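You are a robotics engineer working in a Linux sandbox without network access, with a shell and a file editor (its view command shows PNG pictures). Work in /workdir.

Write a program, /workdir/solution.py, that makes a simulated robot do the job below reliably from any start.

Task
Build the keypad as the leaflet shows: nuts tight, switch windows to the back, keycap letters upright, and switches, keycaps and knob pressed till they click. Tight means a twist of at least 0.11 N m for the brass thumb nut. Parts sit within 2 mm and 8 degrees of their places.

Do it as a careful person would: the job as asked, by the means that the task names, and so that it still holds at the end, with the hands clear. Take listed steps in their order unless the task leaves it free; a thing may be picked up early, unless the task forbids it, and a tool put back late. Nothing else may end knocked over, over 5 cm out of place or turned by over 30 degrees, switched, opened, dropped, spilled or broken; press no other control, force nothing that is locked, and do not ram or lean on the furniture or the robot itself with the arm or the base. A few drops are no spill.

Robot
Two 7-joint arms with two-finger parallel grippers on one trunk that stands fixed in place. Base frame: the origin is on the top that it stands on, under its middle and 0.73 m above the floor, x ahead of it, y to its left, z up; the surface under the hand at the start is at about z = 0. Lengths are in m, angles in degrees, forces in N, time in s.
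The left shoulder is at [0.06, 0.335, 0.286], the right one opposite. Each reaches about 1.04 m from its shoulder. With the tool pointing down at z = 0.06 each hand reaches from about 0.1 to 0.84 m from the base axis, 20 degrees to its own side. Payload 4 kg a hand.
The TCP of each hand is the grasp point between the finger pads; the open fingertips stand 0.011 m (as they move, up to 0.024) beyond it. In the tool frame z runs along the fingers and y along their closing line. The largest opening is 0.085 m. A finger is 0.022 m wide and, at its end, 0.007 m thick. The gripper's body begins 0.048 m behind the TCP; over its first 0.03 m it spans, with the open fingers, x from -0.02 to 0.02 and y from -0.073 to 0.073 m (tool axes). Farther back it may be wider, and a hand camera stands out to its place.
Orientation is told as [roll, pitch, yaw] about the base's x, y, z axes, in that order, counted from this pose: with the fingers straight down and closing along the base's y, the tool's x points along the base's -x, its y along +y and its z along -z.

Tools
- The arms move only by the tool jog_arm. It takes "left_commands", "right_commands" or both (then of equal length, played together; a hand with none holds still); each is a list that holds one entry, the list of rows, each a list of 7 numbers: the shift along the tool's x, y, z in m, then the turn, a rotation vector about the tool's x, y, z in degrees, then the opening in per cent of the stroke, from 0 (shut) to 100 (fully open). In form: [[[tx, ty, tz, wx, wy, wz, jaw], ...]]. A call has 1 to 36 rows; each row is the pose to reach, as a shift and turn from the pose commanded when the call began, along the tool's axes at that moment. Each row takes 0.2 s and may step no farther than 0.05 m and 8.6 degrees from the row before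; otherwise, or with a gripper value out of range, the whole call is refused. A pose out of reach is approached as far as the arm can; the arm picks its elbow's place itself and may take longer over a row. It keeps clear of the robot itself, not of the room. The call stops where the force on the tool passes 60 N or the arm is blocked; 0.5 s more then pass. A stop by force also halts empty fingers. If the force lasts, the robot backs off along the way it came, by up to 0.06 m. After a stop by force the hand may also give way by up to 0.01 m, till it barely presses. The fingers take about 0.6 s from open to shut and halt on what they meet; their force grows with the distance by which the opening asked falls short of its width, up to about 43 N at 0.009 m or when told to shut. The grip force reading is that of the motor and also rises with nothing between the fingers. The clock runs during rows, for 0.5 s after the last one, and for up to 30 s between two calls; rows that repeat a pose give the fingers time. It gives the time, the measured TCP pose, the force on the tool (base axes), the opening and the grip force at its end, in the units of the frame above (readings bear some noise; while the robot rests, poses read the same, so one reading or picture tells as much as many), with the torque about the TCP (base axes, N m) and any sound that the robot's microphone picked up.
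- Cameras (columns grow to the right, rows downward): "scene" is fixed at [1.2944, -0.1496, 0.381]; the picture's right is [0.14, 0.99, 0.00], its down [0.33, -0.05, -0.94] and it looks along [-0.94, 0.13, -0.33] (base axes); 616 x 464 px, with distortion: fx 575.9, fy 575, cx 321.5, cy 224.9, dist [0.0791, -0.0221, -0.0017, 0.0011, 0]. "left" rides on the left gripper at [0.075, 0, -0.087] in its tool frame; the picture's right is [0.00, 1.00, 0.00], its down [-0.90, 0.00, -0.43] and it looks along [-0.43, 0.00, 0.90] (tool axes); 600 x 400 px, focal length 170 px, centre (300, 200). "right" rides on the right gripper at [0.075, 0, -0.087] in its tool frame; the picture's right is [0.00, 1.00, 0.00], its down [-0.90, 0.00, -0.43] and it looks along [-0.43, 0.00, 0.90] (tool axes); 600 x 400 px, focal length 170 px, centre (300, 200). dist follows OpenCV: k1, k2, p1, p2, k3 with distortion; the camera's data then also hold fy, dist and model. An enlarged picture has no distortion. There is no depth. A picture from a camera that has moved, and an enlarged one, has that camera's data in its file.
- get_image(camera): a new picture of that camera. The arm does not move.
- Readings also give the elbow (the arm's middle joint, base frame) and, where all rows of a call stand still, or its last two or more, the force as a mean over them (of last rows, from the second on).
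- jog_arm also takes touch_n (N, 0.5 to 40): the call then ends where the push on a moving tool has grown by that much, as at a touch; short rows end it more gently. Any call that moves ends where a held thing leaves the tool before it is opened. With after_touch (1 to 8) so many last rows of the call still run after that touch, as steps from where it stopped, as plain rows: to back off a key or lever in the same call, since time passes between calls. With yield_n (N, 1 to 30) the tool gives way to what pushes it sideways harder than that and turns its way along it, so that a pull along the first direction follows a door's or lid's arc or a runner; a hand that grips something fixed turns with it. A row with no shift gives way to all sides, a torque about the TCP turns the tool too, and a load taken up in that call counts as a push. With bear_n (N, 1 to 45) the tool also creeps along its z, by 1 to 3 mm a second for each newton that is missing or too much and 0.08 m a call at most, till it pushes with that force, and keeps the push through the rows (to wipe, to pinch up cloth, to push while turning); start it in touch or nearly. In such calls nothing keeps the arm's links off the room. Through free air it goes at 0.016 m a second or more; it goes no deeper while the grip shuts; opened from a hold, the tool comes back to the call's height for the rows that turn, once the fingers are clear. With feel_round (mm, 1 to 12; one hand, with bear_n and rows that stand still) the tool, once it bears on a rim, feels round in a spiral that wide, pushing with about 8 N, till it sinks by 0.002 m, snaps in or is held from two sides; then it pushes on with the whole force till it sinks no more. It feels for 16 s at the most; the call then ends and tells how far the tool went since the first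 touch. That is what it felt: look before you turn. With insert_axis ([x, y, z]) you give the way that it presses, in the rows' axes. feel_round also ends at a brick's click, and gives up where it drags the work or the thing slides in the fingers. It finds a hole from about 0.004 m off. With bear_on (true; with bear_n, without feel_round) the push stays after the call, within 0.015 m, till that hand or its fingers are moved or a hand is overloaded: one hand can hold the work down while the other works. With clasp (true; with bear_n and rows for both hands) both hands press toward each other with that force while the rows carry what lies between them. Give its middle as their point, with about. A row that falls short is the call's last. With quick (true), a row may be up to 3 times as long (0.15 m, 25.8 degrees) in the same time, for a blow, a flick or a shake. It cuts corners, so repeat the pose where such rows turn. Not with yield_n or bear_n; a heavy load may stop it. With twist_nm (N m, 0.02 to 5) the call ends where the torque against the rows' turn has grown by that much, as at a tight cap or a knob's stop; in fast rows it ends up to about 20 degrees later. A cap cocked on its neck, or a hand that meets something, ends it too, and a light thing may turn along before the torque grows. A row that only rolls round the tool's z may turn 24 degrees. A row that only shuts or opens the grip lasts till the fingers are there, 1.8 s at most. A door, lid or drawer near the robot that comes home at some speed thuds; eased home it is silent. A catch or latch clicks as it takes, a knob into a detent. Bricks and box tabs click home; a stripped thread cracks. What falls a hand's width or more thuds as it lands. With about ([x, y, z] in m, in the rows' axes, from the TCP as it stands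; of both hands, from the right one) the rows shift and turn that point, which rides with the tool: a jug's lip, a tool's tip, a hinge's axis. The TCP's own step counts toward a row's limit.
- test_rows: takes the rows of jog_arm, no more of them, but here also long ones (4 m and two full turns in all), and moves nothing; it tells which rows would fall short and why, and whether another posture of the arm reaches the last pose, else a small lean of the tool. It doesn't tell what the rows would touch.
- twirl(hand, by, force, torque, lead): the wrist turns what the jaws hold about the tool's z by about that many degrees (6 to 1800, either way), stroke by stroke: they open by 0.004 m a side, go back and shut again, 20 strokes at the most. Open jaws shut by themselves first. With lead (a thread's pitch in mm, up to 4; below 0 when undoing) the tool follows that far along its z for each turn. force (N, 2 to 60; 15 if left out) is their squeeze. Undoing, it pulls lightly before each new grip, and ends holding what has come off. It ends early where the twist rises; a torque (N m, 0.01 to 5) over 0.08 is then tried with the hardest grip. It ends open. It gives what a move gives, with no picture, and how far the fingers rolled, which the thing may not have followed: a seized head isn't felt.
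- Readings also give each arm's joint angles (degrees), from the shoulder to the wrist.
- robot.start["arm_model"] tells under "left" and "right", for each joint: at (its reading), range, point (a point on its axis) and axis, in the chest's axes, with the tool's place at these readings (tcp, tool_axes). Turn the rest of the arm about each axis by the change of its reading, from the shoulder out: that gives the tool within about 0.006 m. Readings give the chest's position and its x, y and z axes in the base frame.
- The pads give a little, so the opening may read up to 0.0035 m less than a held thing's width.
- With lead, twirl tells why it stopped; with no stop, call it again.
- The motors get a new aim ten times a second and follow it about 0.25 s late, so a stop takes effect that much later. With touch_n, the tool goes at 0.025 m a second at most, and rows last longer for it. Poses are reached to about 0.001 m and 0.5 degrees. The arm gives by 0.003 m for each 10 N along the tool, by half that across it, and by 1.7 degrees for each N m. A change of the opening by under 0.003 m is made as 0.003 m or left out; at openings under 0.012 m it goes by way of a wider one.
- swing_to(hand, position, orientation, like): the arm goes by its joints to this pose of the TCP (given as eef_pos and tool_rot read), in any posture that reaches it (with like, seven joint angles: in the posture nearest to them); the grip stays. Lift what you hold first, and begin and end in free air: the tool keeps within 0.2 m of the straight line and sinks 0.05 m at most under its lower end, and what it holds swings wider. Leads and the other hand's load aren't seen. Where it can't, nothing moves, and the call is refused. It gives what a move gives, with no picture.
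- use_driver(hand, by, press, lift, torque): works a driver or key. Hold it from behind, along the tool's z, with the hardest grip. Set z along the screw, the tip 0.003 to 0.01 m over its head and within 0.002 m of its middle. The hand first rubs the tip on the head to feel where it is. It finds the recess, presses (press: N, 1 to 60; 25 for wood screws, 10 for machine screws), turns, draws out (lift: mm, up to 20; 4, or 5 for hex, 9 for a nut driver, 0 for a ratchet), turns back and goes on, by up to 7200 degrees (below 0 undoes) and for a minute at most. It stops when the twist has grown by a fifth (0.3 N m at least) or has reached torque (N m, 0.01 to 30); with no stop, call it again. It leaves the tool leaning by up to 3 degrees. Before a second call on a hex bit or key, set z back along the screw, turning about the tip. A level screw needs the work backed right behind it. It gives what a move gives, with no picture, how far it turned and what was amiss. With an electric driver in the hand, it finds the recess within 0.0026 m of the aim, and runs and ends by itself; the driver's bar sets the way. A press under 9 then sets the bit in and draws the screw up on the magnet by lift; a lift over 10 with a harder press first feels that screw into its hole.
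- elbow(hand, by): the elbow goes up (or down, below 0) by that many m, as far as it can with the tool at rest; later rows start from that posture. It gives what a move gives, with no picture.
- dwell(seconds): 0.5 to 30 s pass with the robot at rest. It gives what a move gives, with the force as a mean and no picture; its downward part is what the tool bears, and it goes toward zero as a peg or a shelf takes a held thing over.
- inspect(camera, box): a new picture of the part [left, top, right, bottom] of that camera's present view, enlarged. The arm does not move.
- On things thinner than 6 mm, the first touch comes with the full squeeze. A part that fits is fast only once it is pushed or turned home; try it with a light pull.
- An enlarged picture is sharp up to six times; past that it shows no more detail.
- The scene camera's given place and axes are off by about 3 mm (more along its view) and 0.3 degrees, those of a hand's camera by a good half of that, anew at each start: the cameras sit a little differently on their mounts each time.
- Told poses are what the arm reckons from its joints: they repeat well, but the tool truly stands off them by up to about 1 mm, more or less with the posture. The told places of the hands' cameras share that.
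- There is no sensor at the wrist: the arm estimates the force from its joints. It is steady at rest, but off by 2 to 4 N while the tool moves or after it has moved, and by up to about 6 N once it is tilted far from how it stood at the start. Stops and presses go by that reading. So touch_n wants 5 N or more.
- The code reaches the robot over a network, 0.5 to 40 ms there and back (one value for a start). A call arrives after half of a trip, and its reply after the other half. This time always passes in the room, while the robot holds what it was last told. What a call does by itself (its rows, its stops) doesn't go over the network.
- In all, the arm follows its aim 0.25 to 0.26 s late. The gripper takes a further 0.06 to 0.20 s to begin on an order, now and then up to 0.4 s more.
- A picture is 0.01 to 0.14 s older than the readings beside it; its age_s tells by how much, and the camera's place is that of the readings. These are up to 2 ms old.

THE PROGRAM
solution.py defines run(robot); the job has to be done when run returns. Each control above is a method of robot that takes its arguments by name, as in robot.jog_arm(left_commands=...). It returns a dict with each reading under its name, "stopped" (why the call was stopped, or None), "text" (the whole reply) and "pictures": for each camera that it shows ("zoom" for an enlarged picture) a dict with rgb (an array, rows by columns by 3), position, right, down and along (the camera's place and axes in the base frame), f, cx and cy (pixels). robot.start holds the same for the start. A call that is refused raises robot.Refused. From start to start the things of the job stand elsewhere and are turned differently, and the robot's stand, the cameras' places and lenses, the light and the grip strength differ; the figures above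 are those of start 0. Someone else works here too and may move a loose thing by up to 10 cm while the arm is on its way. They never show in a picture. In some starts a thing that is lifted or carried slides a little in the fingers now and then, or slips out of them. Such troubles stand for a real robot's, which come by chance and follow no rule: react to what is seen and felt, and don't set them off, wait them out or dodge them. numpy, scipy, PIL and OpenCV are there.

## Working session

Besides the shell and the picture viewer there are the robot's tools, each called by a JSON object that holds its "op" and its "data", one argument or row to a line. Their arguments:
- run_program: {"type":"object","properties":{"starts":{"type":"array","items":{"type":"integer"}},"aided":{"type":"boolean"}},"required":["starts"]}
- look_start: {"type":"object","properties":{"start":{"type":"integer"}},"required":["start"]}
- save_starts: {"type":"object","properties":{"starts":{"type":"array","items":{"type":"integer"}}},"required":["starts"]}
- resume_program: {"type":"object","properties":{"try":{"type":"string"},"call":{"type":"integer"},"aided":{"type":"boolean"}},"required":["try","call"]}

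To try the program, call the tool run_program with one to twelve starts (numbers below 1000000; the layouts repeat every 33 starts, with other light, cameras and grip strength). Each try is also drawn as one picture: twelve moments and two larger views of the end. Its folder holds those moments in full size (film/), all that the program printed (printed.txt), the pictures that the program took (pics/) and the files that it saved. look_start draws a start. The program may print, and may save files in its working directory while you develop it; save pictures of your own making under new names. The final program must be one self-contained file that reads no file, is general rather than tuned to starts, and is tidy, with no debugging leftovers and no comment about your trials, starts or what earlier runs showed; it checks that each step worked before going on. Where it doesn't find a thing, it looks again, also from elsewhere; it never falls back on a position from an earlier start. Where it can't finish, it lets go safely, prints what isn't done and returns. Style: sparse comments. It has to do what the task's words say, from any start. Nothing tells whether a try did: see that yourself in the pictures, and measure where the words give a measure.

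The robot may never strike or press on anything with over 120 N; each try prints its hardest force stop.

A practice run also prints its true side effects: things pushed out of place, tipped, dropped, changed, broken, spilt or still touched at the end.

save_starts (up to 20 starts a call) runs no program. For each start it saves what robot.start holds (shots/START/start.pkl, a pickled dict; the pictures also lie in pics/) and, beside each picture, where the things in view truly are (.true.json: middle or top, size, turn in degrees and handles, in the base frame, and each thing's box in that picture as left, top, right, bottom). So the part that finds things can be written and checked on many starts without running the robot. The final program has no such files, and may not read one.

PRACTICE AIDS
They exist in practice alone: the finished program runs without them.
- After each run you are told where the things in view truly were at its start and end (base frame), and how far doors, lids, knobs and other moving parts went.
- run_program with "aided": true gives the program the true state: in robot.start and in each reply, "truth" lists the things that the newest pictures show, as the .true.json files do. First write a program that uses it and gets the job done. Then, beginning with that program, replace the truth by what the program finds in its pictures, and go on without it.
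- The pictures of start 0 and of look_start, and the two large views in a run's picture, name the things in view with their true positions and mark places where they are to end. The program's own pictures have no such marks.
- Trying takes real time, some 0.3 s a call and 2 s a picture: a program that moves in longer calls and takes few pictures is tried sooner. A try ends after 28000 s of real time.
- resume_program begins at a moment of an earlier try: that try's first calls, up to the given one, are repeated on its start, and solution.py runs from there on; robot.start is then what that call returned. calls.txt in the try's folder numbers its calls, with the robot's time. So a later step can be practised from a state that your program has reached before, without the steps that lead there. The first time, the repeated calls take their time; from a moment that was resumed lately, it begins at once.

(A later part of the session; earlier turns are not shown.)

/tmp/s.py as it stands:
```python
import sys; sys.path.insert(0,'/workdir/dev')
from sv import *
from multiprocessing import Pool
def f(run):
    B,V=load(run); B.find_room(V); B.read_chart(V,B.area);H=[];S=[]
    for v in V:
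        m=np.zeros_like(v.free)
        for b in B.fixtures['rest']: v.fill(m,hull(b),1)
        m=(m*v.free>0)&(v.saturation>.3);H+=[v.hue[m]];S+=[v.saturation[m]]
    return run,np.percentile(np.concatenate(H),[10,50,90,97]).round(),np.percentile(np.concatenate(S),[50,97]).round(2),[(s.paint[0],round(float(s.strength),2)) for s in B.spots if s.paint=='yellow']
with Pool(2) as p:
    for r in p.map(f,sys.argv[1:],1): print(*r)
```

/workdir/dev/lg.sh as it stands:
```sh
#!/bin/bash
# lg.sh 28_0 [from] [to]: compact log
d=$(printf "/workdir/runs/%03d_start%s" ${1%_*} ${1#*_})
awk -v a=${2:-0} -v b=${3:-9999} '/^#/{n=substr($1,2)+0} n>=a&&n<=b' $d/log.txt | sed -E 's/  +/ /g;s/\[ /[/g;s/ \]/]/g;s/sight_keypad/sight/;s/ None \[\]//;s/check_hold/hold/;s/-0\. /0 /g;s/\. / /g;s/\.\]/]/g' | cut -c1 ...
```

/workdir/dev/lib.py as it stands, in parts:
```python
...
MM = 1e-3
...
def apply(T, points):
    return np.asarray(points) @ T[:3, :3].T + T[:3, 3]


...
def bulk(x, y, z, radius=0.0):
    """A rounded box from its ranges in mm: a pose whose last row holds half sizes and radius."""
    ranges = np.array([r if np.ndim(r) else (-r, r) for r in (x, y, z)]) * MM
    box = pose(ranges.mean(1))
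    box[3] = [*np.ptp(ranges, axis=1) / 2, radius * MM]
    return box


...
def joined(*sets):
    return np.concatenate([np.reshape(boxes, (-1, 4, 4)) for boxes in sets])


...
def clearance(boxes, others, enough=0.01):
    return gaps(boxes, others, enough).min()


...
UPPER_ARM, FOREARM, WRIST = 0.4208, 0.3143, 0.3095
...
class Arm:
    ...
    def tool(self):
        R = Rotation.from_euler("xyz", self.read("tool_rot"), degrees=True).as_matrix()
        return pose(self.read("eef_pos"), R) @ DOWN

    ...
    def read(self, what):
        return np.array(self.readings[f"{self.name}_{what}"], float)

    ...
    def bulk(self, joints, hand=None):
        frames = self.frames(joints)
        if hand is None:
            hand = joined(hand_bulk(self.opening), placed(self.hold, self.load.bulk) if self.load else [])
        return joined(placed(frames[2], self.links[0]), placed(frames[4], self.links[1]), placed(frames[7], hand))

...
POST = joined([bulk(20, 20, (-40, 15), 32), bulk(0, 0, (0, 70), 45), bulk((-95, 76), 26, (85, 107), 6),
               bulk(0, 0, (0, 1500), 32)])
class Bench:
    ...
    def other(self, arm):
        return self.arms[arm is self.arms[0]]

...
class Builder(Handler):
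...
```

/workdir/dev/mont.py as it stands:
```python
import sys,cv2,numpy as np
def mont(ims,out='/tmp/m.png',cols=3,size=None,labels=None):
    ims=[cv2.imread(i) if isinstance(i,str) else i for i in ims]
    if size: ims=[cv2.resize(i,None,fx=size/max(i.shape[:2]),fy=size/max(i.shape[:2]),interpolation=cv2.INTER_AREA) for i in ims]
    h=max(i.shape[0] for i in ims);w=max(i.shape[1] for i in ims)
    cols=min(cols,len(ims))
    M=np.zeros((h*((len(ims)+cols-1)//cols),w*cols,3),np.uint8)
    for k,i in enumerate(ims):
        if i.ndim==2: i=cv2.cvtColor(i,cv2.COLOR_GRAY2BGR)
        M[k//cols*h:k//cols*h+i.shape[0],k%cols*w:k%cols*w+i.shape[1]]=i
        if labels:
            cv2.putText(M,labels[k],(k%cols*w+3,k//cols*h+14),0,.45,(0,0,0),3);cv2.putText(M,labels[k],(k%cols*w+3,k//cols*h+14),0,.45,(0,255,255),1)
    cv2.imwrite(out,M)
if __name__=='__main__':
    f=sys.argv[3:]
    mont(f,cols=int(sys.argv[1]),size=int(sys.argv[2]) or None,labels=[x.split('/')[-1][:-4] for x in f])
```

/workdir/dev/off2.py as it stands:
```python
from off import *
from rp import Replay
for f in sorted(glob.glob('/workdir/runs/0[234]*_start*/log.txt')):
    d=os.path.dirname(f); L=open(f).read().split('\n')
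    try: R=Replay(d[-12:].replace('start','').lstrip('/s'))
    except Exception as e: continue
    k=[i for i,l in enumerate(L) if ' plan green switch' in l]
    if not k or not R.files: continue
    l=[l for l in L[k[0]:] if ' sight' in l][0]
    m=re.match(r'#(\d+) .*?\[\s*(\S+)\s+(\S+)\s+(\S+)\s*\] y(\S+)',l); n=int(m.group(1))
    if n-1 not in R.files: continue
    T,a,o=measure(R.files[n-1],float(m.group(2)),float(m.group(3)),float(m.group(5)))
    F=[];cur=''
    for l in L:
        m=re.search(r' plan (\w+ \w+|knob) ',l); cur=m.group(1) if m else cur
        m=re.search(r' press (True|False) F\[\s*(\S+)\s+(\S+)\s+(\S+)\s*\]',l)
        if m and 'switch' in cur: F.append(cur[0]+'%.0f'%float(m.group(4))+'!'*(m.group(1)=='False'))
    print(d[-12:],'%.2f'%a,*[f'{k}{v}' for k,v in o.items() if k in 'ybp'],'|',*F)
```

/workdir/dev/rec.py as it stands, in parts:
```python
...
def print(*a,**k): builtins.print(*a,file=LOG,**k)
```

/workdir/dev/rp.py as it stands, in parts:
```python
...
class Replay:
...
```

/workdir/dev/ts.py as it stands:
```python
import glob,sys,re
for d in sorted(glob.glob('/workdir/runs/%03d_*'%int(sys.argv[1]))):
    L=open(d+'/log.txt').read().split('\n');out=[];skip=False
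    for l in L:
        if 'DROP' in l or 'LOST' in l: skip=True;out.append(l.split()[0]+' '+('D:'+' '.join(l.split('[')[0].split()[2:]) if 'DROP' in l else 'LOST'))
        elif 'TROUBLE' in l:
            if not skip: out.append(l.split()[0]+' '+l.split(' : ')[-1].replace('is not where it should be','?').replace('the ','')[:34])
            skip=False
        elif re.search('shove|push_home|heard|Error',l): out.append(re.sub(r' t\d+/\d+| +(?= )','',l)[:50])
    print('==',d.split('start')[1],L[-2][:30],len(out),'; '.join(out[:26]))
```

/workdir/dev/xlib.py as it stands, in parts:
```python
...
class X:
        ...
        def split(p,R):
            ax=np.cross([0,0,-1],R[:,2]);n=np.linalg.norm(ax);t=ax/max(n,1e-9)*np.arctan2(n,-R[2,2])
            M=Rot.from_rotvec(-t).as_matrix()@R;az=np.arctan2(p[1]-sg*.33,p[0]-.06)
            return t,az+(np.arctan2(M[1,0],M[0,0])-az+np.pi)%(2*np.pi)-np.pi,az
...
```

{"op": "run_program", "data": {
  "starts": [267,239,240,241,242,243,244,245,246,247]
}}

```text
start 267: the program ran to its end; ended at 1145 s after 811 calls; force stops 0; side effects: none; picture: runs/047_start267/film.png
truly, at the start (base frame, m): keypad base middle [0.098, 0.133, 0.016], turned -105.0 degrees; keypad circuit board middle [0.252, 0.178, 0.022], turned -69.0 degrees; switch plate middle [0.361, 0.245, 0.019], turned -73.0 degrees; brass thumb nut middle [0.312, 0.411, 0.006], turned -110.0 degrees; brass thumb nut middle [0.343, 0.113, 0.006], turned -43.0 degrees; yellow key switch middle [0.418, -0.384, 0.009], turned 125.0 degrees; red key switch middle [0.397, -0.275, 0.009], turned -41.0 degrees; green key switch middle [0.371, -0.042, 0.009], turned 2.0 degrees; blue key switch middle [0.246, -0.401, 0.009], turned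 92.0 degrees; purple key switch middle [0.461, 0.063, 0.009], turned -169.0 degrees; yellow keycap middle [0.161, -0.077, 0.005], turned -175.0 degrees; red keycap middle [0.365, -0.081, 0.005], turned 161.0 degrees; green keycap middle [0.182, -0.188, 0.005], turned -50.0 degrees; blue keycap middle [0.383, 0.088, 0.005], turned -53.0 degrees; purple keycap middle [0.316, -0.057, 0.005], turned -71.0 degrees; volume knob middle [0.109, 0.268, 0.008], turned 82.0 degrees
truly, at the end (base frame, m): keypad base middle [0.262, 0.027, 0.016], turned 174.0 degrees; keypad circuit board middle [0.262, 0.027, 0.024], turned 174.0 degrees; switch plate middle [0.262, 0.027, 0.018], turned 174.0 degrees; brass thumb nut middle [0.338, 0.011, 0.027], turned 106.0 degrees; brass thumb nut middle [0.183, 0.027, 0.027], turned -73.0 degrees; yellow key switch middle [0.261, 0.037, 0.022], turned 174.0 degrees; red key switch middle [0.259, 0.018, 0.022], turned 174.0 degrees; green key switch middle [0.28, 0.035, 0.022], turned 174.0 degrees; purple key switch middle [0.21, 0.042, 0.022], turned 174.0 degrees; yellow keycap middle [0.261, 0.037, 0.033], turned 174.0 degrees; red keycap middle [0.259, 0.018, 0.033], turned 174.0 degrees; green keycap middle [0.28, 0.035, 0.033], turned 174.0 degrees; blue keycap middle [0.242, 0.039, 0.033], turned 174.0 degrees; purple keycap middle [0.21, 0.042, 0.033], turned 174.0 degrees; volume knob middle [0.307, 0.023, 0.031], turned 93.0 degrees; board rest middle [0.317, 0.245, 0.008], turned -73.0 degrees
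NOT DONE []

start 239: the program ran to its end; ended at 1033 s after 726 calls; force stops 0; side effects: none; picture: runs/047_start239/film.png
truly, at the start (base frame, m): keypad base middle [0.682, 0.178, 0.016], turned -36.0 degrees; keypad circuit board middle [0.694, 0.025, 0.01], turned 173.0 degrees; switch plate middle [0.9, -0.002, 0.019], turned -167.0 degrees; brass thumb nut middle [0.753, -0.038, 0.006], turned 166.0 degrees; brass thumb nut middle [0.532, -0.037, 0.006], turned 21.0 degrees; yellow key switch middle [0.175, -0.038, 0.009], turned -155.0 degrees; red key switch middle [0.516, 0.081, 0.009], turned -40.0 degrees; green key switch middle [0.355, -0.099, 0.009], turned -108.0 degrees; blue key switch middle [0.525, 0.117, 0.009], turned -72.0 degrees; purple key switch middle [0.495, 0.17, 0.009], turned 1.0 degrees; yellow keycap middle [0.563, 0.017, 0.005], turned 21.0 degrees; red keycap middle [0.286, -0.119, 0.005], turned 16.0 degrees; green keycap middle [0.66, -0.087, 0.005], turned -173.0 degrees; blue keycap middle [0.196, 0.066, 0.005], turned 154.0 degrees; purple keycap middle [0.435, 0.087, 0.005], turned 62.0 degrees; volume knob middle [0.611, -0.096, 0.008], turned -22.0 degrees
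truly, at the end (base frame, m): keypad base middle [0.391, 0.189, 0.016], turned -130.0 degrees; keypad circuit board middle [0.392, 0.189, 0.024], turned -130.0 degrees; switch plate middle [0.392, 0.189, 0.018], turned -130.0 degrees; brass thumb nut middle [0.448, 0.243, 0.027], turned -168.0 degrees; brass thumb nut middle [0.348, 0.124, 0.027], turned 26.0 degrees; yellow key switch middle [0.383, 0.194, 0.022], turned -130.0 degrees; red key switch middle [0.398, 0.181, 0.022], turned -130.0 degrees; green key switch middle [0.395, 0.208, 0.022], turned -130.0 degrees; blue key switch middle [0.371, 0.179, 0.022], turned -130.0 degrees; purple key switch middle [0.35, 0.155, 0.022], turned -130.0 degrees; yellow keycap middle [0.383, 0.194, 0.033], turned -130.0 degrees; red keycap middle [0.398, 0.181, 0.033], turned -130.0 degrees; green keycap middle [0.395, 0.208, 0.033], turned -130.0 degrees; blue keycap middle [0.371, 0.179, 0.033], turned -130.0 degrees; purple keycap middle [0.35, 0.155, 0.033], turned -130.0 degrees; volume knob middle [0.421, 0.224, 0.031], turned 71.0 degrees
NOT DONE []

start 240: the program ran to its end; ended at 1104 s after 768 calls; force stops 2, the hardest at 76 N; side effects: none; picture: runs/047_start240/film.png
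truly, at the start (base frame, m): keypad base middle [0.17, 0.144, 0.016], turned 92.0 degrees; keypad circuit board middle [0.258, 0.408, 0.01], turned 127.0 degrees; switch plate middle [0.382, 0.24, 0.019], turned -90.0 degrees; brass thumb nut middle [0.328, 0.049, 0.006], turned 41.0 degrees; brass thumb nut middle [0.162, 0.281, 0.006], turned 153.0 degrees; yellow key switch middle [0.138, -0.027, 0.009], turned 79.0 degrees; red key switch middle [0.394, -0.398, 0.009], turned 172.0 degrees; green key switch middle [0.202, 0.005, 0.009], turned 48.0 degrees; blue key switch middle [0.357, -0.033, 0.009], turned 46.0 degrees; purple key switch middle [0.453, -0.158, 0.009], turned -62.0 degrees; yellow keycap middle [0.267, 0.006, 0.005], turned -131.0 degrees; red keycap middle [0.284, -0.444, 0.005], turned -140.0 degrees; green keycap middle [0.295, 0.139, 0.005], turned 172.0 degrees; blue keycap middle [0.425, -0.295, 0.005], turned 159.0 degrees; purple keycap middle [0.223, -0.114, 0.005], turned -110.0 degrees; volume knob middle [0.219, -0.076, 0.008], turned 42.0 degrees
truly, at the end (base frame, m): keypad base middle [0.341, -0.154, 0.016], turned 112.0 degrees; keypad circuit board middle [0.341, -0.154, 0.024], turned 112.0 degrees; switch plate middle [0.341, -0.154, 0.018], turned 112.0 degrees; brass thumb nut middle [0.304, -0.085, 0.027], turned -11.0 degrees; brass thumb nut middle [0.362, -0.229, 0.027], turned 126.0 degrees; yellow key switch middle [0.349, -0.149, 0.022], turned 112.0 degrees; red key switch middle [0.331, -0.156, 0.022], turned 112.0 degrees; green key switch middle [0.356, -0.167, 0.022], turned 112.0 degrees; blue key switch middle [0.342, -0.131, 0.022], turned 112.0 degrees; purple key switch middle [0.33, -0.102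, 0.022], turned 112.0 degrees; yellow keycap middle [0.349, -0.149, 0.033], turned 112.0 degrees; red keycap middle [0.331, -0.156, 0.033], turned 112.0 degrees; green keycap middle [0.356, -0.167, 0.033], turned 112.0 degrees; blue keycap middle [0.342, -0.131, 0.033], turned 112.0 degrees; purple keycap middle [0.33, -0.102, 0.033], turned 112.0 degrees; volume knob middle [0.358, -0.197, 0.031], turned 13.0 degrees
NOT DONE []

start 241: the program ran to its end; ended at 1143 s after 791 calls; force stops 0; side effects: none; picture: runs/047_start241/film.png
truly, at the start (base frame, m): keypad base middle [0.136, 0.148, 0.016], turned 26.0 degrees; keypad circuit board middle [0.422, 0.043, 0.01], turned 89.0 degrees; switch plate middle [0.284, 0.333, 0.019], turned -99.0 degrees; brass thumb nut middle [0.401, 0.24, 0.006], turned -48.0 degrees; brass thumb nut middle [0.363, 0.024, 0.006], turned -6.0 degrees; yellow key switch middle [0.235, -0.123, 0.009], turned 7.0 degrees; red key switch middle [0.229, -0.297, 0.009], turned 145.0 degrees; green key switch middle [0.228, -0.228, 0.009], turned -66.0 degrees; blue key switch middle [0.44, -0.096, 0.009], turned 149.0 degrees; purple key switch middle [0.474, 0.048, 0.009], turned -128.0 degrees; yellow keycap middle [0.083, -0.076, 0.005], turned -152.0 degrees; red keycap middle [0.154, -0.068, 0.005], turned -13.0 degrees; green keycap middle [0.318, 0.109, 0.005], turned 171.0 degrees; blue keycap middle [0.401, -0.141, 0.005], turned -126.0 degrees; purple keycap middle [0.076, 0.047, 0.005], turned 58.0 degrees; volume knob middle [0.384, 0.431, 0.008], turned -28.0 degrees
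truly, at the end (base frame, m): keypad base middle [0.504, -0.239, 0.016], turned -28.0 degrees; keypad circuit board middle [0.504, -0.239, 0.024], turned -28.0 degrees; switch plate middle [0.504, -0.239, 0.018], turned -28.0 degrees; brass thumb nut middle [0.576, -0.269, 0.027], turned -175.0 degrees; brass thumb nut middle [0.439, -0.195, 0.027], turned 1.0 degrees; yellow key switch middle [0.501, -0.249, 0.022], turned -28.0 degrees; blue key switch middle [0.518, -0.258, 0.022], turned -28.0 degrees; purple key switch middle [0.546, -0.273, 0.022], turned -28.0 degrees; yellow keycap middle [0.501, -0.249, 0.033], turned -28.0 degrees; red keycap middle [0.51, -0.232, 0.033], turned -28.0 degrees; green keycap middle [0.484, -0.24, 0.033], turned -28.0 degrees; blue keycap middle [0.518, -0.258, 0.033], turned -28.0 degrees; purple keycap middle [0.546, -0.273, 0.033], turned -28.0 degrees; volume knob middle [0.463, -0.217, 0.031], turned -65.0 degrees; black parts block middle [0.305, -0.15, 0.007], turned -90.0 degrees; keypad leaflet middle [0.601, 0.07, 0.133], turned -90.0 degrees
NOT DONE []

start 242: the program ran to its end; ended at 1331 s after 894 calls; force stops 0; side effects: none; picture: runs/047_start242/film.png
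truly, at the start (base frame, m): keypad base middle [0.479, -0.104, 0.016], turned -82.0 degrees; keypad circuit board middle [0.223, -0.159, 0.01], turned -54.0 degrees; switch plate middle [0.27, 0.107, 0.019], turned -9.0 degrees; brass thumb nut middle [0.136, 0.024, 0.006], turned -50.0 degrees; brass thumb nut middle [0.456, 0.098, 0.006], turned 70.0 degrees; yellow key switch middle [0.701, 0.069, 0.009], turned 141.0 degrees; red key switch middle [0.822, -0.067, 0.009], turned 103.0 degrees; green key switch middle [0.823, 0.068, 0.009], turned 20.0 degrees; blue key switch middle [0.469, 0.143, 0.009], turned 177.0 degrees; purple key switch middle [0.699, -0.132, 0.009], turned 84.0 degrees; yellow keycap middle [0.566, -0.03, 0.005], turned 41.0 degrees; red keycap middle [0.604, -0.107, 0.005], turned 38.0 degrees; green keycap middle [0.485, 0.03, 0.005], turned -51.0 degrees; blue keycap middle [0.769, 0.137, 0.005], turned -69.0 degrees; purple keycap middle [0.648, -0.153, 0.005], turned -14.0 degrees; volume knob middle [0.396, -0.03, 0.008], turned 74.0 degrees
truly, at the end (base frame, m): keypad base middle [0.477, -0.099, 0.016], turned -89.0 degrees; keypad circuit board middle [0.477, -0.099, 0.024], turned -89.0 degrees; switch plate middle [0.477, -0.099, 0.018], turned -89.0 degrees; brass thumb nut middle [0.486, -0.176, 0.027], turned 177.0 degrees; brass thumb nut middle [0.483, -0.02, 0.027], turned 19.0 degrees; yellow key switch middle [0.467, -0.101, 0.022], turned -89.0 degrees; red key switch middle [0.486, -0.1, 0.022], turned -89.0 degrees; green key switch middle [0.467, -0.082, 0.022], turned -89.0 degrees; blue key switch middle [0.467, -0.12, 0.022], turned -89.0 degrees; purple key switch middle [0.468, -0.152, 0.022],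 turned -89.0 degrees; yellow keycap middle [0.467, -0.101, 0.033], turned -89.0 degrees; red keycap middle [0.486, -0.1, 0.033], turned -89.0 degrees; green keycap middle [0.467, -0.082, 0.033], turned -89.0 degrees; blue keycap middle [0.467, -0.12, 0.033], turned -89.0 degrees; purple keycap middle [0.468, -0.152, 0.033], turned -89.0 degrees; volume knob middle [0.476, -0.053, 0.031], turned 46.0 degrees
NOT DONE []

start 243: the program ran to its end; ended at 979 s after 652 calls; force stops 0; side effects: none; picture: runs/047_start243/film.png
truly, at the start (base frame, m): keypad base middle [0.343, 0.079, 0.016], turned 9.0 degrees; keypad circuit board middle [0.244, 0.35, 0.019], turned 59.0 degrees; switch plate middle [0.379, 0.296, 0.019], turned -113.0 degrees; brass thumb nut middle [0.204, 0.22, 0.006], turned -114.0 degrees; brass thumb nut middle [0.241, 0.173, 0.006], turned -18.0 degrees; yellow key switch middle [0.455, -0.026, 0.009], turned 85.0 degrees; red key switch middle [0.37, -0.052, 0.009], turned -145.0 degrees; green key switch middle [0.174, -0.224, 0.009], turned 159.0 degrees; blue key switch middle [0.428, -0.255, 0.009], turned -59.0 degrees; purple key switch middle [0.363, 0.163, 0.009], turned 103.0 degrees; yellow keycap middle [0.322, -0.271, 0.019], turned -110.0 degrees; red keycap middle [0.425, -0.207, 0.005], turned -24.0 degrees; green keycap middle [0.128, 0.193, 0.005], turned 165.0 degrees; blue keycap middle [0.221, -0.069, 0.005], turned -111.0 degrees; purple keycap middle [0.404, -0.099, 0.005], turned -117.0 degrees; volume knob middle [0.142, -0.029, 0.008], turned 7.0 degrees
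truly, at the end (base frame, m): keypad base middle [0.331, 0.076, 0.016], turned 2.0 degrees; keypad circuit board middle [0.331, 0.077, 0.024], turned 2.0 degrees; switch plate middle [0.33, 0.076, 0.018], turned 2.0 degrees; brass thumb nut middle [0.252, 0.082, 0.027], turned -79.0 degrees; yellow key switch middle [0.333, 0.067, 0.022], turned 2.0 degrees; purple key switch middle [0.384, 0.069, 0.022], turned 2.0 degrees; yellow keycap middle [0.333, 0.067, 0.033], turned 2.0 degrees; red keycap middle [0.332, 0.086, 0.033], turned 2.0 degrees; green keycap middle [0.314, 0.066, 0.033], turned 2.0 degrees; blue keycap middle [0.352, 0.067, 0.033], turned 2.0 degrees; purple keycap middle [0.384, 0.069, 0.033], turned 2.0 degrees; volume knob middle [0.285, 0.075, 0.031], turned 29.0 degrees; keypad leaflet middle [0.598, 0.066, 0.133], turned -83.0 degrees; board rest middle [0.345, 0.325, 0.008], turned -113.0 degrees; black parts block middle [0.305, -0.2, 0.007], turned -90.0 degrees
NOT DONE []

start 244: the program ran to its end; ended at 1081 s after 744 calls; force stops 0; side effects: none; picture: runs/047_start244/film.png
truly, at the start (base frame, m): keypad base middle [0.26, 0.079, 0.016], turned -125.0 degrees; keypad circuit board middle [0.192, 0.462, 0.01], turned -134.0 degrees; switch plate middle [0.433, 0.297, 0.019], turned -81.0 degrees; brass thumb nut middle [0.37, 0.414, 0.006], turned 93.0 degrees; brass thumb nut middle [0.406, 0.024, 0.006], turned -168.0 degrees; yellow key switch middle [0.227, -0.142, 0.009], turned 18.0 degrees; red key switch middle [0.148, -0.117, 0.009], turned 175.0 degrees; green key switch middle [0.444, -0.229, 0.009], turned 111.0 degrees; blue key switch middle [0.219, -0.071, 0.008], turned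 16.0 degrees; purple key switch middle [0.459, 0.157, 0.009], turned 22.0 degrees; yellow keycap middle [0.401, -0.228, 0.005], turned -101.0 degrees; red keycap middle [0.319, -0.259, 0.019], turned 120.0 degrees; green keycap middle [0.157, 0.181, 0.005], turned 25.0 degrees; blue keycap middle [0.079, -0.059, 0.005], turned -118.0 degrees; purple keycap middle [0.174, -0.212, 0.005], turned -114.0 degrees; volume knob middle [0.318, 0.198, 0.008], turned -98.0 degrees
truly, at the end (base frame, m): keypad base middle [0.26, 0.077, 0.016], turned -127.0 degrees; keypad circuit board middle [0.26, 0.078, 0.024], turned -127.0 degrees; switch plate middle [0.26, 0.077, 0.018], turned -127.0 degrees; brass thumb nut middle [0.219, 0.01, 0.027], turned 15.0 degrees; brass thumb nut middle [0.313, 0.135, 0.027], turned 158.0 degrees; yellow key switch middle [0.251, 0.082, 0.022], turned -127.0 degrees; red key switch middle [0.266, 0.07, 0.022], turned -127.0 degrees; green key switch middle [0.263, 0.097, 0.022], turned -127.0 degrees; blue key switch middle [0.24, 0.066, 0.022], turned -127.0 degrees; purple key switch middle [0.221, 0.041, 0.022], turned -127.0 degrees; yellow keycap middle [0.251, 0.082, 0.033], turned -127.0 degrees; red keycap middle [0.266, 0.07, 0.033], turned -127.0 degrees; green keycap middle [0.263, 0.097, 0.033], turned -127.0 degrees; blue keycap middle [0.24, 0.066, 0.033], turned -127.0 degrees; purple keycap middle [0.221, 0.041, 0.033], turned -127.0 degrees; volume knob middle [0.288, 0.114, 0.031], turned -36.0 degrees
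NOT DONE []

start 245: the program ran to its end; ended at 1475 s after 1018 calls; force stops 0; side effects: none; picture: runs/047_start245/film.png
truly, at the start (base frame, m): keypad base middle [0.456, 0.017, 0.016], turned -176.0 degrees; keypad circuit board middle [0.142, -0.097, 0.01], turned -86.0 degrees; switch plate middle [0.265, 0.146, 0.019], turned -12.0 degrees; brass thumb nut middle [0.245, -0.208, 0.006], turned 73.0 degrees; brass thumb nut middle [0.406, -0.075, 0.006], turned 50.0 degrees; yellow key switch middle [0.519, -0.099, 0.009], turned 83.0 degrees; red key switch middle [0.636, -0.111, 0.009], turned -81.0 degrees; green key switch middle [0.572, -0.013, 0.009], turned -144.0 degrees; blue key switch middle [0.898, -0.049, 0.009], turned 60.0 degrees; purple key switch middle [0.442, -0.136, 0.009], turned 44.0 degrees; yellow keycap middle [0.563, -0.082, 0.005], turned -117.0 degrees; red keycap middle [0.793, 0.026, 0.019], turned -114.0 degrees; green keycap middle [0.599, 0.12, 0.005], turned 104.0 degrees; blue keycap middle [0.829, 0.184, 0.005], turned 85.0 degrees; purple keycap middle [0.58, 0.173, 0.005], turned -88.0 degrees; volume knob middle [0.468, -0.093, 0.008], turned 137.0 degrees
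truly, at the end (base frame, m): keypad base middle [0.455, 0.016, 0.016], turned -180.0 degrees; keypad circuit board middle [0.456, 0.016, 0.024], turned -180.0 degrees; switch plate middle [0.455, 0.016, 0.018], turned 180.0 degrees; brass thumb nut middle [0.533, 0.008, 0.027], turned 58.0 degrees; brass thumb nut middle [0.377, 0.008, 0.027], turned -6.0 degrees; yellow key switch middle [0.453, 0.026, 0.022], turned 180.0 degrees; red key switch middle [0.453, 0.007, 0.022], turned 180.0 degrees; green key switch middle [0.472, 0.026, 0.022], turned 180.0 degrees; purple key switch middle [0.402, 0.026, 0.022], turned 180.0 degrees; yellow keycap middle [0.453, 0.026, 0.033], turned -180.0 degrees; red keycap middle [0.453, 0.007, 0.033], turned 180.0 degrees; green keycap middle [0.472, 0.026, 0.033], turned 180.0 degrees; blue keycap middle [0.434, 0.026, 0.033], turned -180.0 degrees; purple keycap middle [0.402, 0.026, 0.033], turned -180.0 degrees; volume knob middle [0.502, 0.016, 0.031], turned -166.0 degrees; keypad leaflet middle [0.504, 0.32, 0.133], turned 0.0 degrees
NOT DONE []

start 246: the program ran to its end; ended at 1008 s after 704 calls; force stops 0; side effects: none; picture: runs/047_start246/film.png
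truly, at the start (base frame, m): keypad base middle [0.288, -0.106, 0.016], turned 0.0 degrees; keypad circuit board middle [0.125, 0.167, 0.01], turned 131.0 degrees; switch plate middle [0.337, 0.09, 0.019], turned -89.0 degrees; brass thumb nut middle [0.16, 0.195, 0.006], turned 66.0 degrees; brass thumb nut middle [0.089, -0.123, 0.006], turned 95.0 degrees; yellow key switch middle [0.353, -0.445, 0.009], turned -147.0 degrees; red key switch middle [0.254, -0.218, 0.009], turned 171.0 degrees; green key switch middle [0.328, -0.36, 0.009], turned 82.0 degrees; blue key switch middle [0.403, 0.014, 0.009], turned -126.0 degrees; purple key switch middle [0.324, -0.301, 0.009], turned -169.0 degrees; yellow keycap middle [0.076, -0.25, 0.005], turned 24.0 degrees; red keycap middle [0.345, -0.186, 0.005], turned 71.0 degrees; green keycap middle [0.135, -0.091, 0.005], turned -111.0 degrees; blue keycap middle [0.189, -0.359, 0.019], turned 49.0 degrees; purple keycap middle [0.089, -0.459, 0.005], turned -23.0 degrees; volume knob middle [0.357, 0.231, 0.008], turned 3.0 degrees
truly, at the end (base frame, m): keypad base middle [0.283, -0.104, 0.016], turned -5.0 degrees; switch plate middle [0.283, -0.104, 0.018], turned -5.0 degrees; brass thumb nut middle [0.206, -0.089, 0.027], turned 140.0 degrees; yellow key switch middle [0.284, -0.114, 0.022], turned -5.0 degrees; red key switch middle [0.286, -0.095, 0.022], turned -5.0 degrees; green key switch middle [0.265, -0.112, 0.022], turned -5.0 degrees; blue key switch middle [0.303, -0.116, 0.022], turned -5.0 degrees; purple key switch middle [0.335, -0.119, 0.022], turned -5.0 degrees; yellow keycap middle [0.284, -0.114, 0.033], turned -5.0 degrees; red keycap middle [0.286, -0.095, 0.033], turned -5.0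 degrees; green keycap middle [0.265, -0.112, 0.033], turned -5.0 degrees; blue keycap middle [0.303, -0.116, 0.033], turned -5.0 degrees; purple keycap middle [0.335, -0.119, 0.033], turned -5.0 degrees; volume knob middle [0.237, -0.1, 0.031], turned -51.0 degrees; board rest middle [0.295, 0.103, 0.008], turned -89.0 degrees; keypad leaflet middle [0.547, -0.222, 0.133], turned -94.0 degrees
NOT DONE []

start 247: the program ran to its end; ended at 1362 s after 867 calls; force stops 0; side effects: none; picture: runs/047_start247/film.png
truly, at the start (base frame, m): keypad base middle [0.602, -0.02, 0.016], turned -120.0 degrees; keypad circuit board middle [0.923, 0.074, 0.018], turned 11.0 degrees; switch plate middle [0.853, -0.054, 0.019], turned 170.0 degrees; brass thumb nut middle [0.879, 0.148, 0.006], turned 106.0 degrees; brass thumb nut middle [0.618, 0.181, 0.006], turned 137.0 degrees; yellow key switch middle [0.177, 0.07, 0.009], turned 171.0 degrees; red key switch middle [0.209, -0.004, 0.009], turned 166.0 degrees; green key switch middle [0.373, -0.09, 0.009], turned -103.0 degrees; blue key switch middle [0.711, 0.149, 0.009], turned -5.0 degrees; purple key switch middle [0.611, 0.144, 0.009], turned 23.0 degrees; yellow keycap middle [0.499, -0.036, 0.005], turned 48.0 degrees; red keycap middle [0.453, 0.153, 0.005], turned -102.0 degrees; green keycap middle [0.727, 0.08, 0.005], turned 105.0 degrees; blue keycap middle [0.233, -0.063, 0.005], turned -100.0 degrees; purple keycap middle [0.548, -0.147, 0.005], turned -109.0 degrees; volume knob middle [0.627, -0.147, 0.008], turned -88.0 degrees
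truly, at the end (base frame, m): keypad base middle [0.607, -0.01, 0.016], turned -128.0 degrees; keypad circuit board middle [0.607, -0.01, 0.024], turned -129.0 degrees; switch plate middle [0.607, -0.01, 0.018], turned -128.0 degrees; brass thumb nut middle [0.662, 0.046, 0.027], turned 98.0 degrees; brass thumb nut middle [0.565, -0.076, 0.027], turned 89.0 degrees; yellow key switch middle [0.599, -0.005, 0.022], turned -128.0 degrees; red key switch middle [0.614, -0.017, 0.022], turned -128.0 degrees; green key switch middle [0.611, 0.01, 0.022], turned -128.0 degrees; blue key switch middle [0.587, -0.02, 0.022], turned -129.0 degrees; purple key switch middle [0.567, -0.045, 0.022], turned -128.0 degrees; yellow keycap middle [0.599, -0.005, 0.033], turned -128.0 degrees; red keycap middle [0.614, -0.017, 0.033], turned -128.0 degrees; green keycap middle [0.611, 0.01, 0.033], turned -128.0 degrees; blue keycap middle [0.587, -0.02, 0.033], turned -128.0 degrees; purple keycap middle [0.567, -0.045, 0.033], turned -128.0 degrees; volume knob middle [0.636, 0.026, 0.031], turned -85.0 degrees
NOT DONE []
```

```bash
cd /workdir/dev; python3 ts.py 47; grep -n "force\|press False\|push_home" ../runs/047_start240/log.txt | cut -c1-170; sed -i "s#0\[234\]\*_start#0'+sys.argv[1]+'*_start#" off2.py; python3 off2.py 47
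```

```text
== 239 The keypad is built. 1 #480 LOST
== 240 The keypad is built. 3 #675 right arm did not get through; #676 right arm did not get through; #677 right arm did not get through
== 241 The keypad is built. 1 #102 board ?
== 242 The keypad is built. 4 #383 fingers met something at yellow sw; #396 fingers met something at yellow sw; #409 fingers met something at yellow sw; #422 fingers met something at yellow sw
== 243 The keypad is built. 0 
== 244 The keypad is built. 0 
== 245 The keypad is built. 12 #84 LOST; #99 board ?; #163 LOST; #171 no hand can take plate; #183 shove plate [433.6 -61.9 0. ] y-177 t0 ; #183 no hand can take plate; #198 no hand can take plate; #208 shove plate [425. -65.9 0. ] y-178 t0 ; #208 no hand can take plate; #261 LOST; #634 LOST; #716 LOST
== 246 The keypad is built. 0 
== 247 The keypad is built. 2 #189 push_home board True ; #821 knob does not go in
== 267 The keypad is built. 0 
047_start239 0.65 y[-2.   0.1] b[-2.1  0.2] p[-2.   0.2] | g29 y29 b33 r30 p22
047_start240 0.85 y[ 0.  -0.5] b[ 0.  -0.4] p[ 0.  -0.4] | g31 y21 b35 r29 p31
047_start241 0.83 y[-0.2  0. ] b[-0.3  0. ] p[-0.4  0.1] | g33 y28 b20 r29 p29
047_start242 0.64 p[-0.1  0.1] | g34 y32 b27 r31 p25
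047_start243 0.76 y[0.2 0.3] b[0.2 0.3] p[0.2 0.5] | g30 y18 b30 r29 p28
047_start244 0.83 | g31 y14 b19 r20 p13
047_start245 0.84 y[-0.6 -0.4] b[-0.5 -0.4] | g25 y20 b14 r25 p32
047_start246 0.54 y[2.7 0.1] b[2.8 0.1] p[2.5 0.2] | g24 y34 b22 r28 p34
047_start247 0.83 y[ 0.  -0.3] b[-0.2 -0.4] p[-0.3 -0.4] | g24 y25 b14 r14 p20
047_start267 0.25 y[0.1 2.8] | g27 y25 b30 r28 p17
```

```bash
cd /workdir/dev; W=150 bash lg.sh 47_240 660 690; python3 rp.py 47_240 664 684; sed -i 's/float(m.group(5)))/float(m.group(5)),True)/' off2.py; python3 off2.py 47
```

```text
#661 t962/1572 identify knob [219.4 -75.7 -0] y3 t0 
#661 t962/1573 plan purple keycap r c23.6 lean20 pitch160 tip[-1.2 0 5.9] 
#666 t970/1577 review purple keycap [223.6 -114.1 10.5] y70 t180 ag0.99 
#671 t976/1583 hold w17.9 ag0.97 d[1 0.1 -0.4] r[-0.1 1 0.1] 
#675 t983/1591 put_aside !! the right arm did not get through 
#675 TROUBLE purple keycap : the right arm did not get through
#676 t984/1593 put_aside !! the right arm did not get through 
#676 TROUBLE purple keycap : the right arm did not get through
#677 t985/1594 put_aside !! the right arm did not get through 
#677 TROUBLE purple keycap : the right arm did not get through
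#680 t989/1600 hold w17.9 ag0.68 d[-0.5 0 -0.1] r[0 -1.6 0] 
#683 t996/1605 put_aside 
#688 t1007/1611 identify purple keycap [306.7 56.6 11.8] y109 t105 
#688 t1007/1612 plan purple keycap r c7.9 lean35 pitch70 tip[-2.5 0 8.1] 
664 swing r 969.1 [ 57.  34.  -2. 115.   6.  51.   7.] -> [230.3 -90.4  74.5] F [-1.9, -1.7, -2.5] T -0.09 w25.5
665 jog_a r 969.8 [0.0, 0.0, 0.0, 0.0, 25.4] -> [230.7 -90.1  74.7] F [-1.8, -1.7, -2.5] T -0.11 w25.5
666 718_zoom.png r | 667 jog_a r 972.6 [-0.8, 1.0, 50.3, 0.0, 25.4] touch_n=12 -> [ 225.7 -107.3   27.2] F [0.6, 1.1, -0.4] T -0.16 w25.5
668 jog_a r 973.9 [0.0, 0.0, 0.0, 0.0, 0.0] -> [ 225.7 -107.3   27.4] F [0.7, 1.1, 0.1] T -0.15 w17.9
669 jog_a r 975.6 [-15.4, 0.0, -42.3, 0.0, 0.0] -> [ 225.7 -108.1   72.9] F [-0.2, 0.4, -2.1] T -0.36 w17.9
670 jog_a r 976.4 [0.0, 0.0, 0.0, 0.0, 0.0] -> [ 225.7 -108.1   72.6] F [-0.2, 0.5, -2.1] T -0.36 w17.9
671 723_zoom.png r | 
 672 swing_to REFUSED it found no way there; nothing moved {'hand': 'right', 'position': array([0.47, 0.03, 0.39]), 'orientation': array([ 52.44,  36.01, -71.67]), 'like': array([ 39.21,   1.11,  -0.85, 120.31,  50.54,  -2.9 ,  -1.73])}
673 jog_a r 978.7 [75.4, 98.6, -87.7, -1.0, 0.0] -> [352.8 -45.3 129.7] F [0.2, 0.9, 0.1] T -0.24 w17.9
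674 jog_a r 980.8 [80.9, 95.2, -91.1, -3.5, 0.0] -> [442.   4. 246.] F [1.8, 0.9, -0.7] T 0.12 w17.9
675 jog_a r 983.2 [86.3, 80.3, -91.5, -7.3, 0.0] -> [456.3  42.9 373.5] F [-12.1, 17.5, -22.0] T -1.41 w17.9
676 swing r 984.3 [ 30.   3. -10. 121.  49.  -7.  -0.] -> [461.4  44.7 379.2] F [-5.3, 21.6, -2.6] T -1.38 w17.9 stops so far: 1, the hardest at 76 N stopped (right hand): the force on the tool passed its limit at 76 N (the readings are fro
677 swing r 985.0 [ 31.   1.  -4. 121.  44.  -8.   6.] -> [490.4  11.4 407.3] F [-1.1, 2.2, -8.7] T 0.0 w17.9 stops so far: 2, the hardest at 76 N stopped (right hand): the force on the tool passed its limit at 70 N (the readings are fro
678 swing r 988.6 [ 20.  49.  -2. 123.  94. -53. -10.] -> [311.   41.4  67.4] F [3.1, -1.1, 0.9] T 0.18 w17.9 stops so far: 2, the hardest at 76 N
679 jog_a r 989.3 [0.0, 0.0, 0.0, 0.0, 0.0] -> [311.5  41.5  67.9] F [3.1, -1.0, 0.9] T 0.19 w17.9 stops so far: 2, the hardest at 76 N
680 732_zoom.png r | 681 jog_a r 992.6 [-36.6, 0.5, 26.5, -0.1, 0.0] touch_n=10 -> [312.   41.9  22.7] F [3.7, -0.7, 2.4] T 0.44 w17.9 stops so far: 2, the hardest at 76 N
682 jog_a r 993.7 [0.0, 0.0, 0.0, 0.0, 25.4] -> [312.   41.9  22.6] F [3.5, -0.6, 1.3] T 0.44 w25.5 stops so far: 2, the hardest at 76 N
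683 jog_a r 995.6 [-0.0, 0.0, -50.0, 0.0, 25.4] -> [326.    3.1  51.2] F [3.4, -0.9, -0.7] T 0.41 w25.5 stops so far: 2, the hardest at 76 N
684 swing r 999.4 [  8. -10.   3. 141.  74. -29.  -6.] -> [ 439.2 -149.4  348.7] F [3.1, 0.5, -0.1] T 0.36 w25.5 stops so far: 2, the hardest at 76 N
047_start239 0.90 y[0.1 0.1] b[0.2 0.1] p[0.1 0.2] | g29 y29 b33 r30 p22
047_start240 0.85 y[ 0.  -0.5] b[ 0.  -0.4] p[ 0.  -0.4] | g31 y21 b35 r29 p31
047_start241 0.83 y[-0.2  0. ] b[-0.3  0. ] p[-0.4  0.1] | g33 y28 b20 r29 p29
047_start242 0.64 p[-0.1  0.1] | g34 y32 b27 r31 p25
047_start243 0.76 y[0.2 0.3] b[0.2 0.3] p[0.2 0.5] | g30 y18 b30 r29 p28
047_start244 0.83 | g31 y14 b19 r20 p13
047_start245 0.84 y[-0.6 -0.4] b[-0.5 -0.4] | g25 y20 b14 r25 p32
047_start246 0.78 y[0.  0.1] b[0.  0.1] p[-0.2  0.3] | g24 y34 b22 r28 p34
047_start247 0.83 y[ 0.  -0.3] b[-0.2 -0.4] p[-0.3 -0.4] | g24 y25 b14 r14 p20
047_start267 0.65 y[ 0.4 -0.2] | g27 y25 b30 r28 p17
```

```bash
cd /workdir/dev; cat cs.py | head -60; cat > t1.py <<'P'
from lib import *
from rp import Replay
import sys
np.set_printoptions(precision=1,suppress=True,linewidth=200)
R=Replay(sys.argv[1]); B=Builder(R)
for i in range(int(sys.argv[2]),int(sys.argv[3])+1):
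    n,k,r=R.log[i-1]
    if isinstance(r,str): print(i,'refused',np.round(k['like'])); continue
    if n=='inspect': continue
    B.arms[0].readings.update(r); h=k.get('hand') or ('left' if 'left_commands' in k else 'right'); a=B.arms[h=='right']; o=B.other(a)
    print(i,n[:5],h[0],a.joints,'elbow',a.read('elbow')/MM,'wrist',apply(a.tool,-WRIST*Z)/MM,'| other %.0f post %.0f col %.0f'%tuple(clearance(a.bulk(a.joints),x,.3)/MM for x in (o.bulk(o.joints),POST,joined(a.column,o.column))),[l[:150] for l in r['text'].split('\n') if not l.startswith(('left_','right_','chest','clock','stop'))], np.round(k.get('like',0)))
print('other',o.joints,o.tool[:3,3]/MM)
P
python3 t1.py 47_240 670 679
```

```text
"""cases: python3 - 30_36 ... < cs.py  replays (if needed) and archives pictures as jpg; cases()/setup() load them"""
from rp import *
import lib
from lib import *
from mont import mont
from cu import crop
from multiprocessing import Pool
import functools
def archive(n):
    R=Replay(n);f=R.d+'/cases.pkl'
    if not os.path.exists(f):
        g={};exec(compile(open('/workdir/dev/snap/%s.py'%n.split('_')[0]).read()+open('/workdir/dev/case.py').read(),'snap','exec'),g);g['overlay']=lambda *a:0;g['print']=lambda *a,**k:0;g['LIMIT']=1e9;g['Rec'].save=lambda s:0
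        R.log=R.log[:900]
        try: g['run'](R)
        except End as e: print(n,'END',e)
        pickle.dump(g['CASES'],open(f,'wb'))
    os.makedirs(R.d+'/jpg',exist_ok=True)
    for i,p in R.files.items():
        if 48<i<1500: cv2.imwrite(R.d+'/jpg/%d.jpg'%(i+1),cv2.imread(p),[1,95,cv2.IMWRITE_JPEG_SAMPLING_FACTOR,cv2.IMWRITE_JPEG_SAMPLING_FACTOR_444])
@functools.lru_cache(2)
def reclog(run): return pickle.load(open(folder(run)+'/rec.pkl','rb'))[:2]
def cases(name,runs='0*'):
    out=[]
    for f in sorted(glob.glob('/workdir/runs/%s/cases.pkl'%runs)):
        a,b=f.split('/')[-2].split('_start')
        out+=[{**c,'run':'%d_%s'%(int(a),b)} for c in pickle.load(open(f,'rb')) if c['name']==name]
    return out
def case(name,run,n): return [c for c in cases(name,os.path.basename(folder(run))) if c['n']<=n][-1]
def view(run,rec):
    n,mount,white,tool,op=rec;p=reclog(run)[1][n-1][2]['pictures']['zoom']
    return View({**p,'rgb':cv2.imread(folder(run)+'/jpg/%d.jpg'%n)[...,::-1].copy()},mount,white,tool,op)
KIT=lib.kit();lib.kit=lambda:KIT
class Dummy:
    Refused=KeyError
    def __init__(s,run): s.start=reclog(run)[0]
def setup(c):
    B=Builder(Dummy(c['run']));B.arms[0].readings.update(c['readings']);B.fixtures,B.area,B.tried=dict(c['fixtures']),c['area'],list(c['tried']);B.spots=[Spot(**s) for s in c['spots']]
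    for p,d in zip(B.parts,c['parts']): vars(p).update(d)
    B.V=[view(c['run'],r) for r in c['views']] if c['name']!='put_aside' else [];it=iter(B.V)
    for a,d in zip(B.arms,c['arms']): vars(a).update(d);a.load=None if d['load'] is None else B.parts[d['load']];a.look=lambda *x:next(it)
    def dec(x):
        t,v=x;return B.parts[v] if t=='P' else B.arms[v] if t=='A' else view(c['run'],v) if t=='V' else [dec(y) for y in v] if t=='L' else v
    B.P={p.name:p for p in B.parts};B.result=dec(c['result']);return B,dec(c['args'])
def tag(c): return '%s#%d'%(c['run'],c['n'])
def partof(c):
    for t,v in c['args'][1]:
        if t=='P': return KIT[v]
    for t,v in c['args'][1]:
        if t=='A' and c['arms'][v]['load'] is not None: return KIT[c['arms'][v]['load']]
def pmap(f,xs):
    with Pool(2) as p: return p.map(f,xs,1)
if __name__=='__main__': pmap(archive,sys.argv[1:])
670 jog_a r [ 56.3  33.   -2.  118.2   6.9  48.6   6.8] elbow [ 192.1 -142.1  639.1] wrist [261.7  -8.  363.2] | other 182 post 87 col 42 ["right joints allow a turn about the tool's z of: [250.0, -240.0]"] 0
672 refused [ 39.   1.  -1. 120.  51.  -3.  -2.]
673 jog_a r [ 54.2  22.2   3.  119.   18.2  30.9   7.1] elbow [ 158.2 -204.1  674.9] wrist [279.  -48.3 430.3] | other 167 post 160 col 42 ["right joints allow a turn about the tool's z of: [270.0, -220.0]"] 0
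674 jog_a r [ 51.8  11.4   7.1 120.1  28.1  12.7   8.9] elbow [ 115.8 -267.1  697.9] wrist [ 282.7 -100.5  489.9] | other 129 post 181 col 42 ["right joints allow a turn about the tool's z of: [280.0, -200.0]"] 0
675 jog_a r [ 36.5   2.4  -5.6 120.9  40.1  -2.7   8.5] elbow [  77.1 -323.9  705.9] wrist [ 267.1 -142.3  533.8] | other 64 post 198 col 42 ["right joints allow a turn about the tool's z of: [310.0, -200.0]"] 0
676 swing r [ 30.    3.  -10.1 120.9  49.3  -6.7  -0.2] elbow [  80.8 -323.9  706. ] wrist [ 275.  -150.2  531. ] | other 60 post 205 col 42 [] [ 22.  49.   0. 122.  94. -54. -10.]
677 swing r [ 30.7   0.6  -4.4 121.1  43.6  -8.1   6.4] elbow [  66.  -332.   706.9] wrist [ 280.8 -172.8  541.2] | other 64 post 217 col 42 [] [ 22.  49.   0. 122.  94. -54. -10.]
678 swing r [ 20.5  49.3  -1.8 122.6  94.4 -52.8  -9.9] elbow [ 361.  -222.9  559.9] wrist [ 396.3 -194.   249.3] | other 249 post 167 col 42 [] [ 22.  49.   0. 122.  94. -54. -10.]
679 jog_a r [ 20.5  49.3  -1.8 122.5  94.4 -52.8  -9.9] elbow [ 359.9 -222.9  560.9] wrist [ 396.2 -194.1  249.8] | other 249 post 167 col 42 ["right joints allow a turn about the tool's z of: [160.0, -250.0]"] 0
other [ 28.8  -0.1   4.1  85.4  -0.3  59.7 -68.9] [504.7 121.9 478.5]
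```

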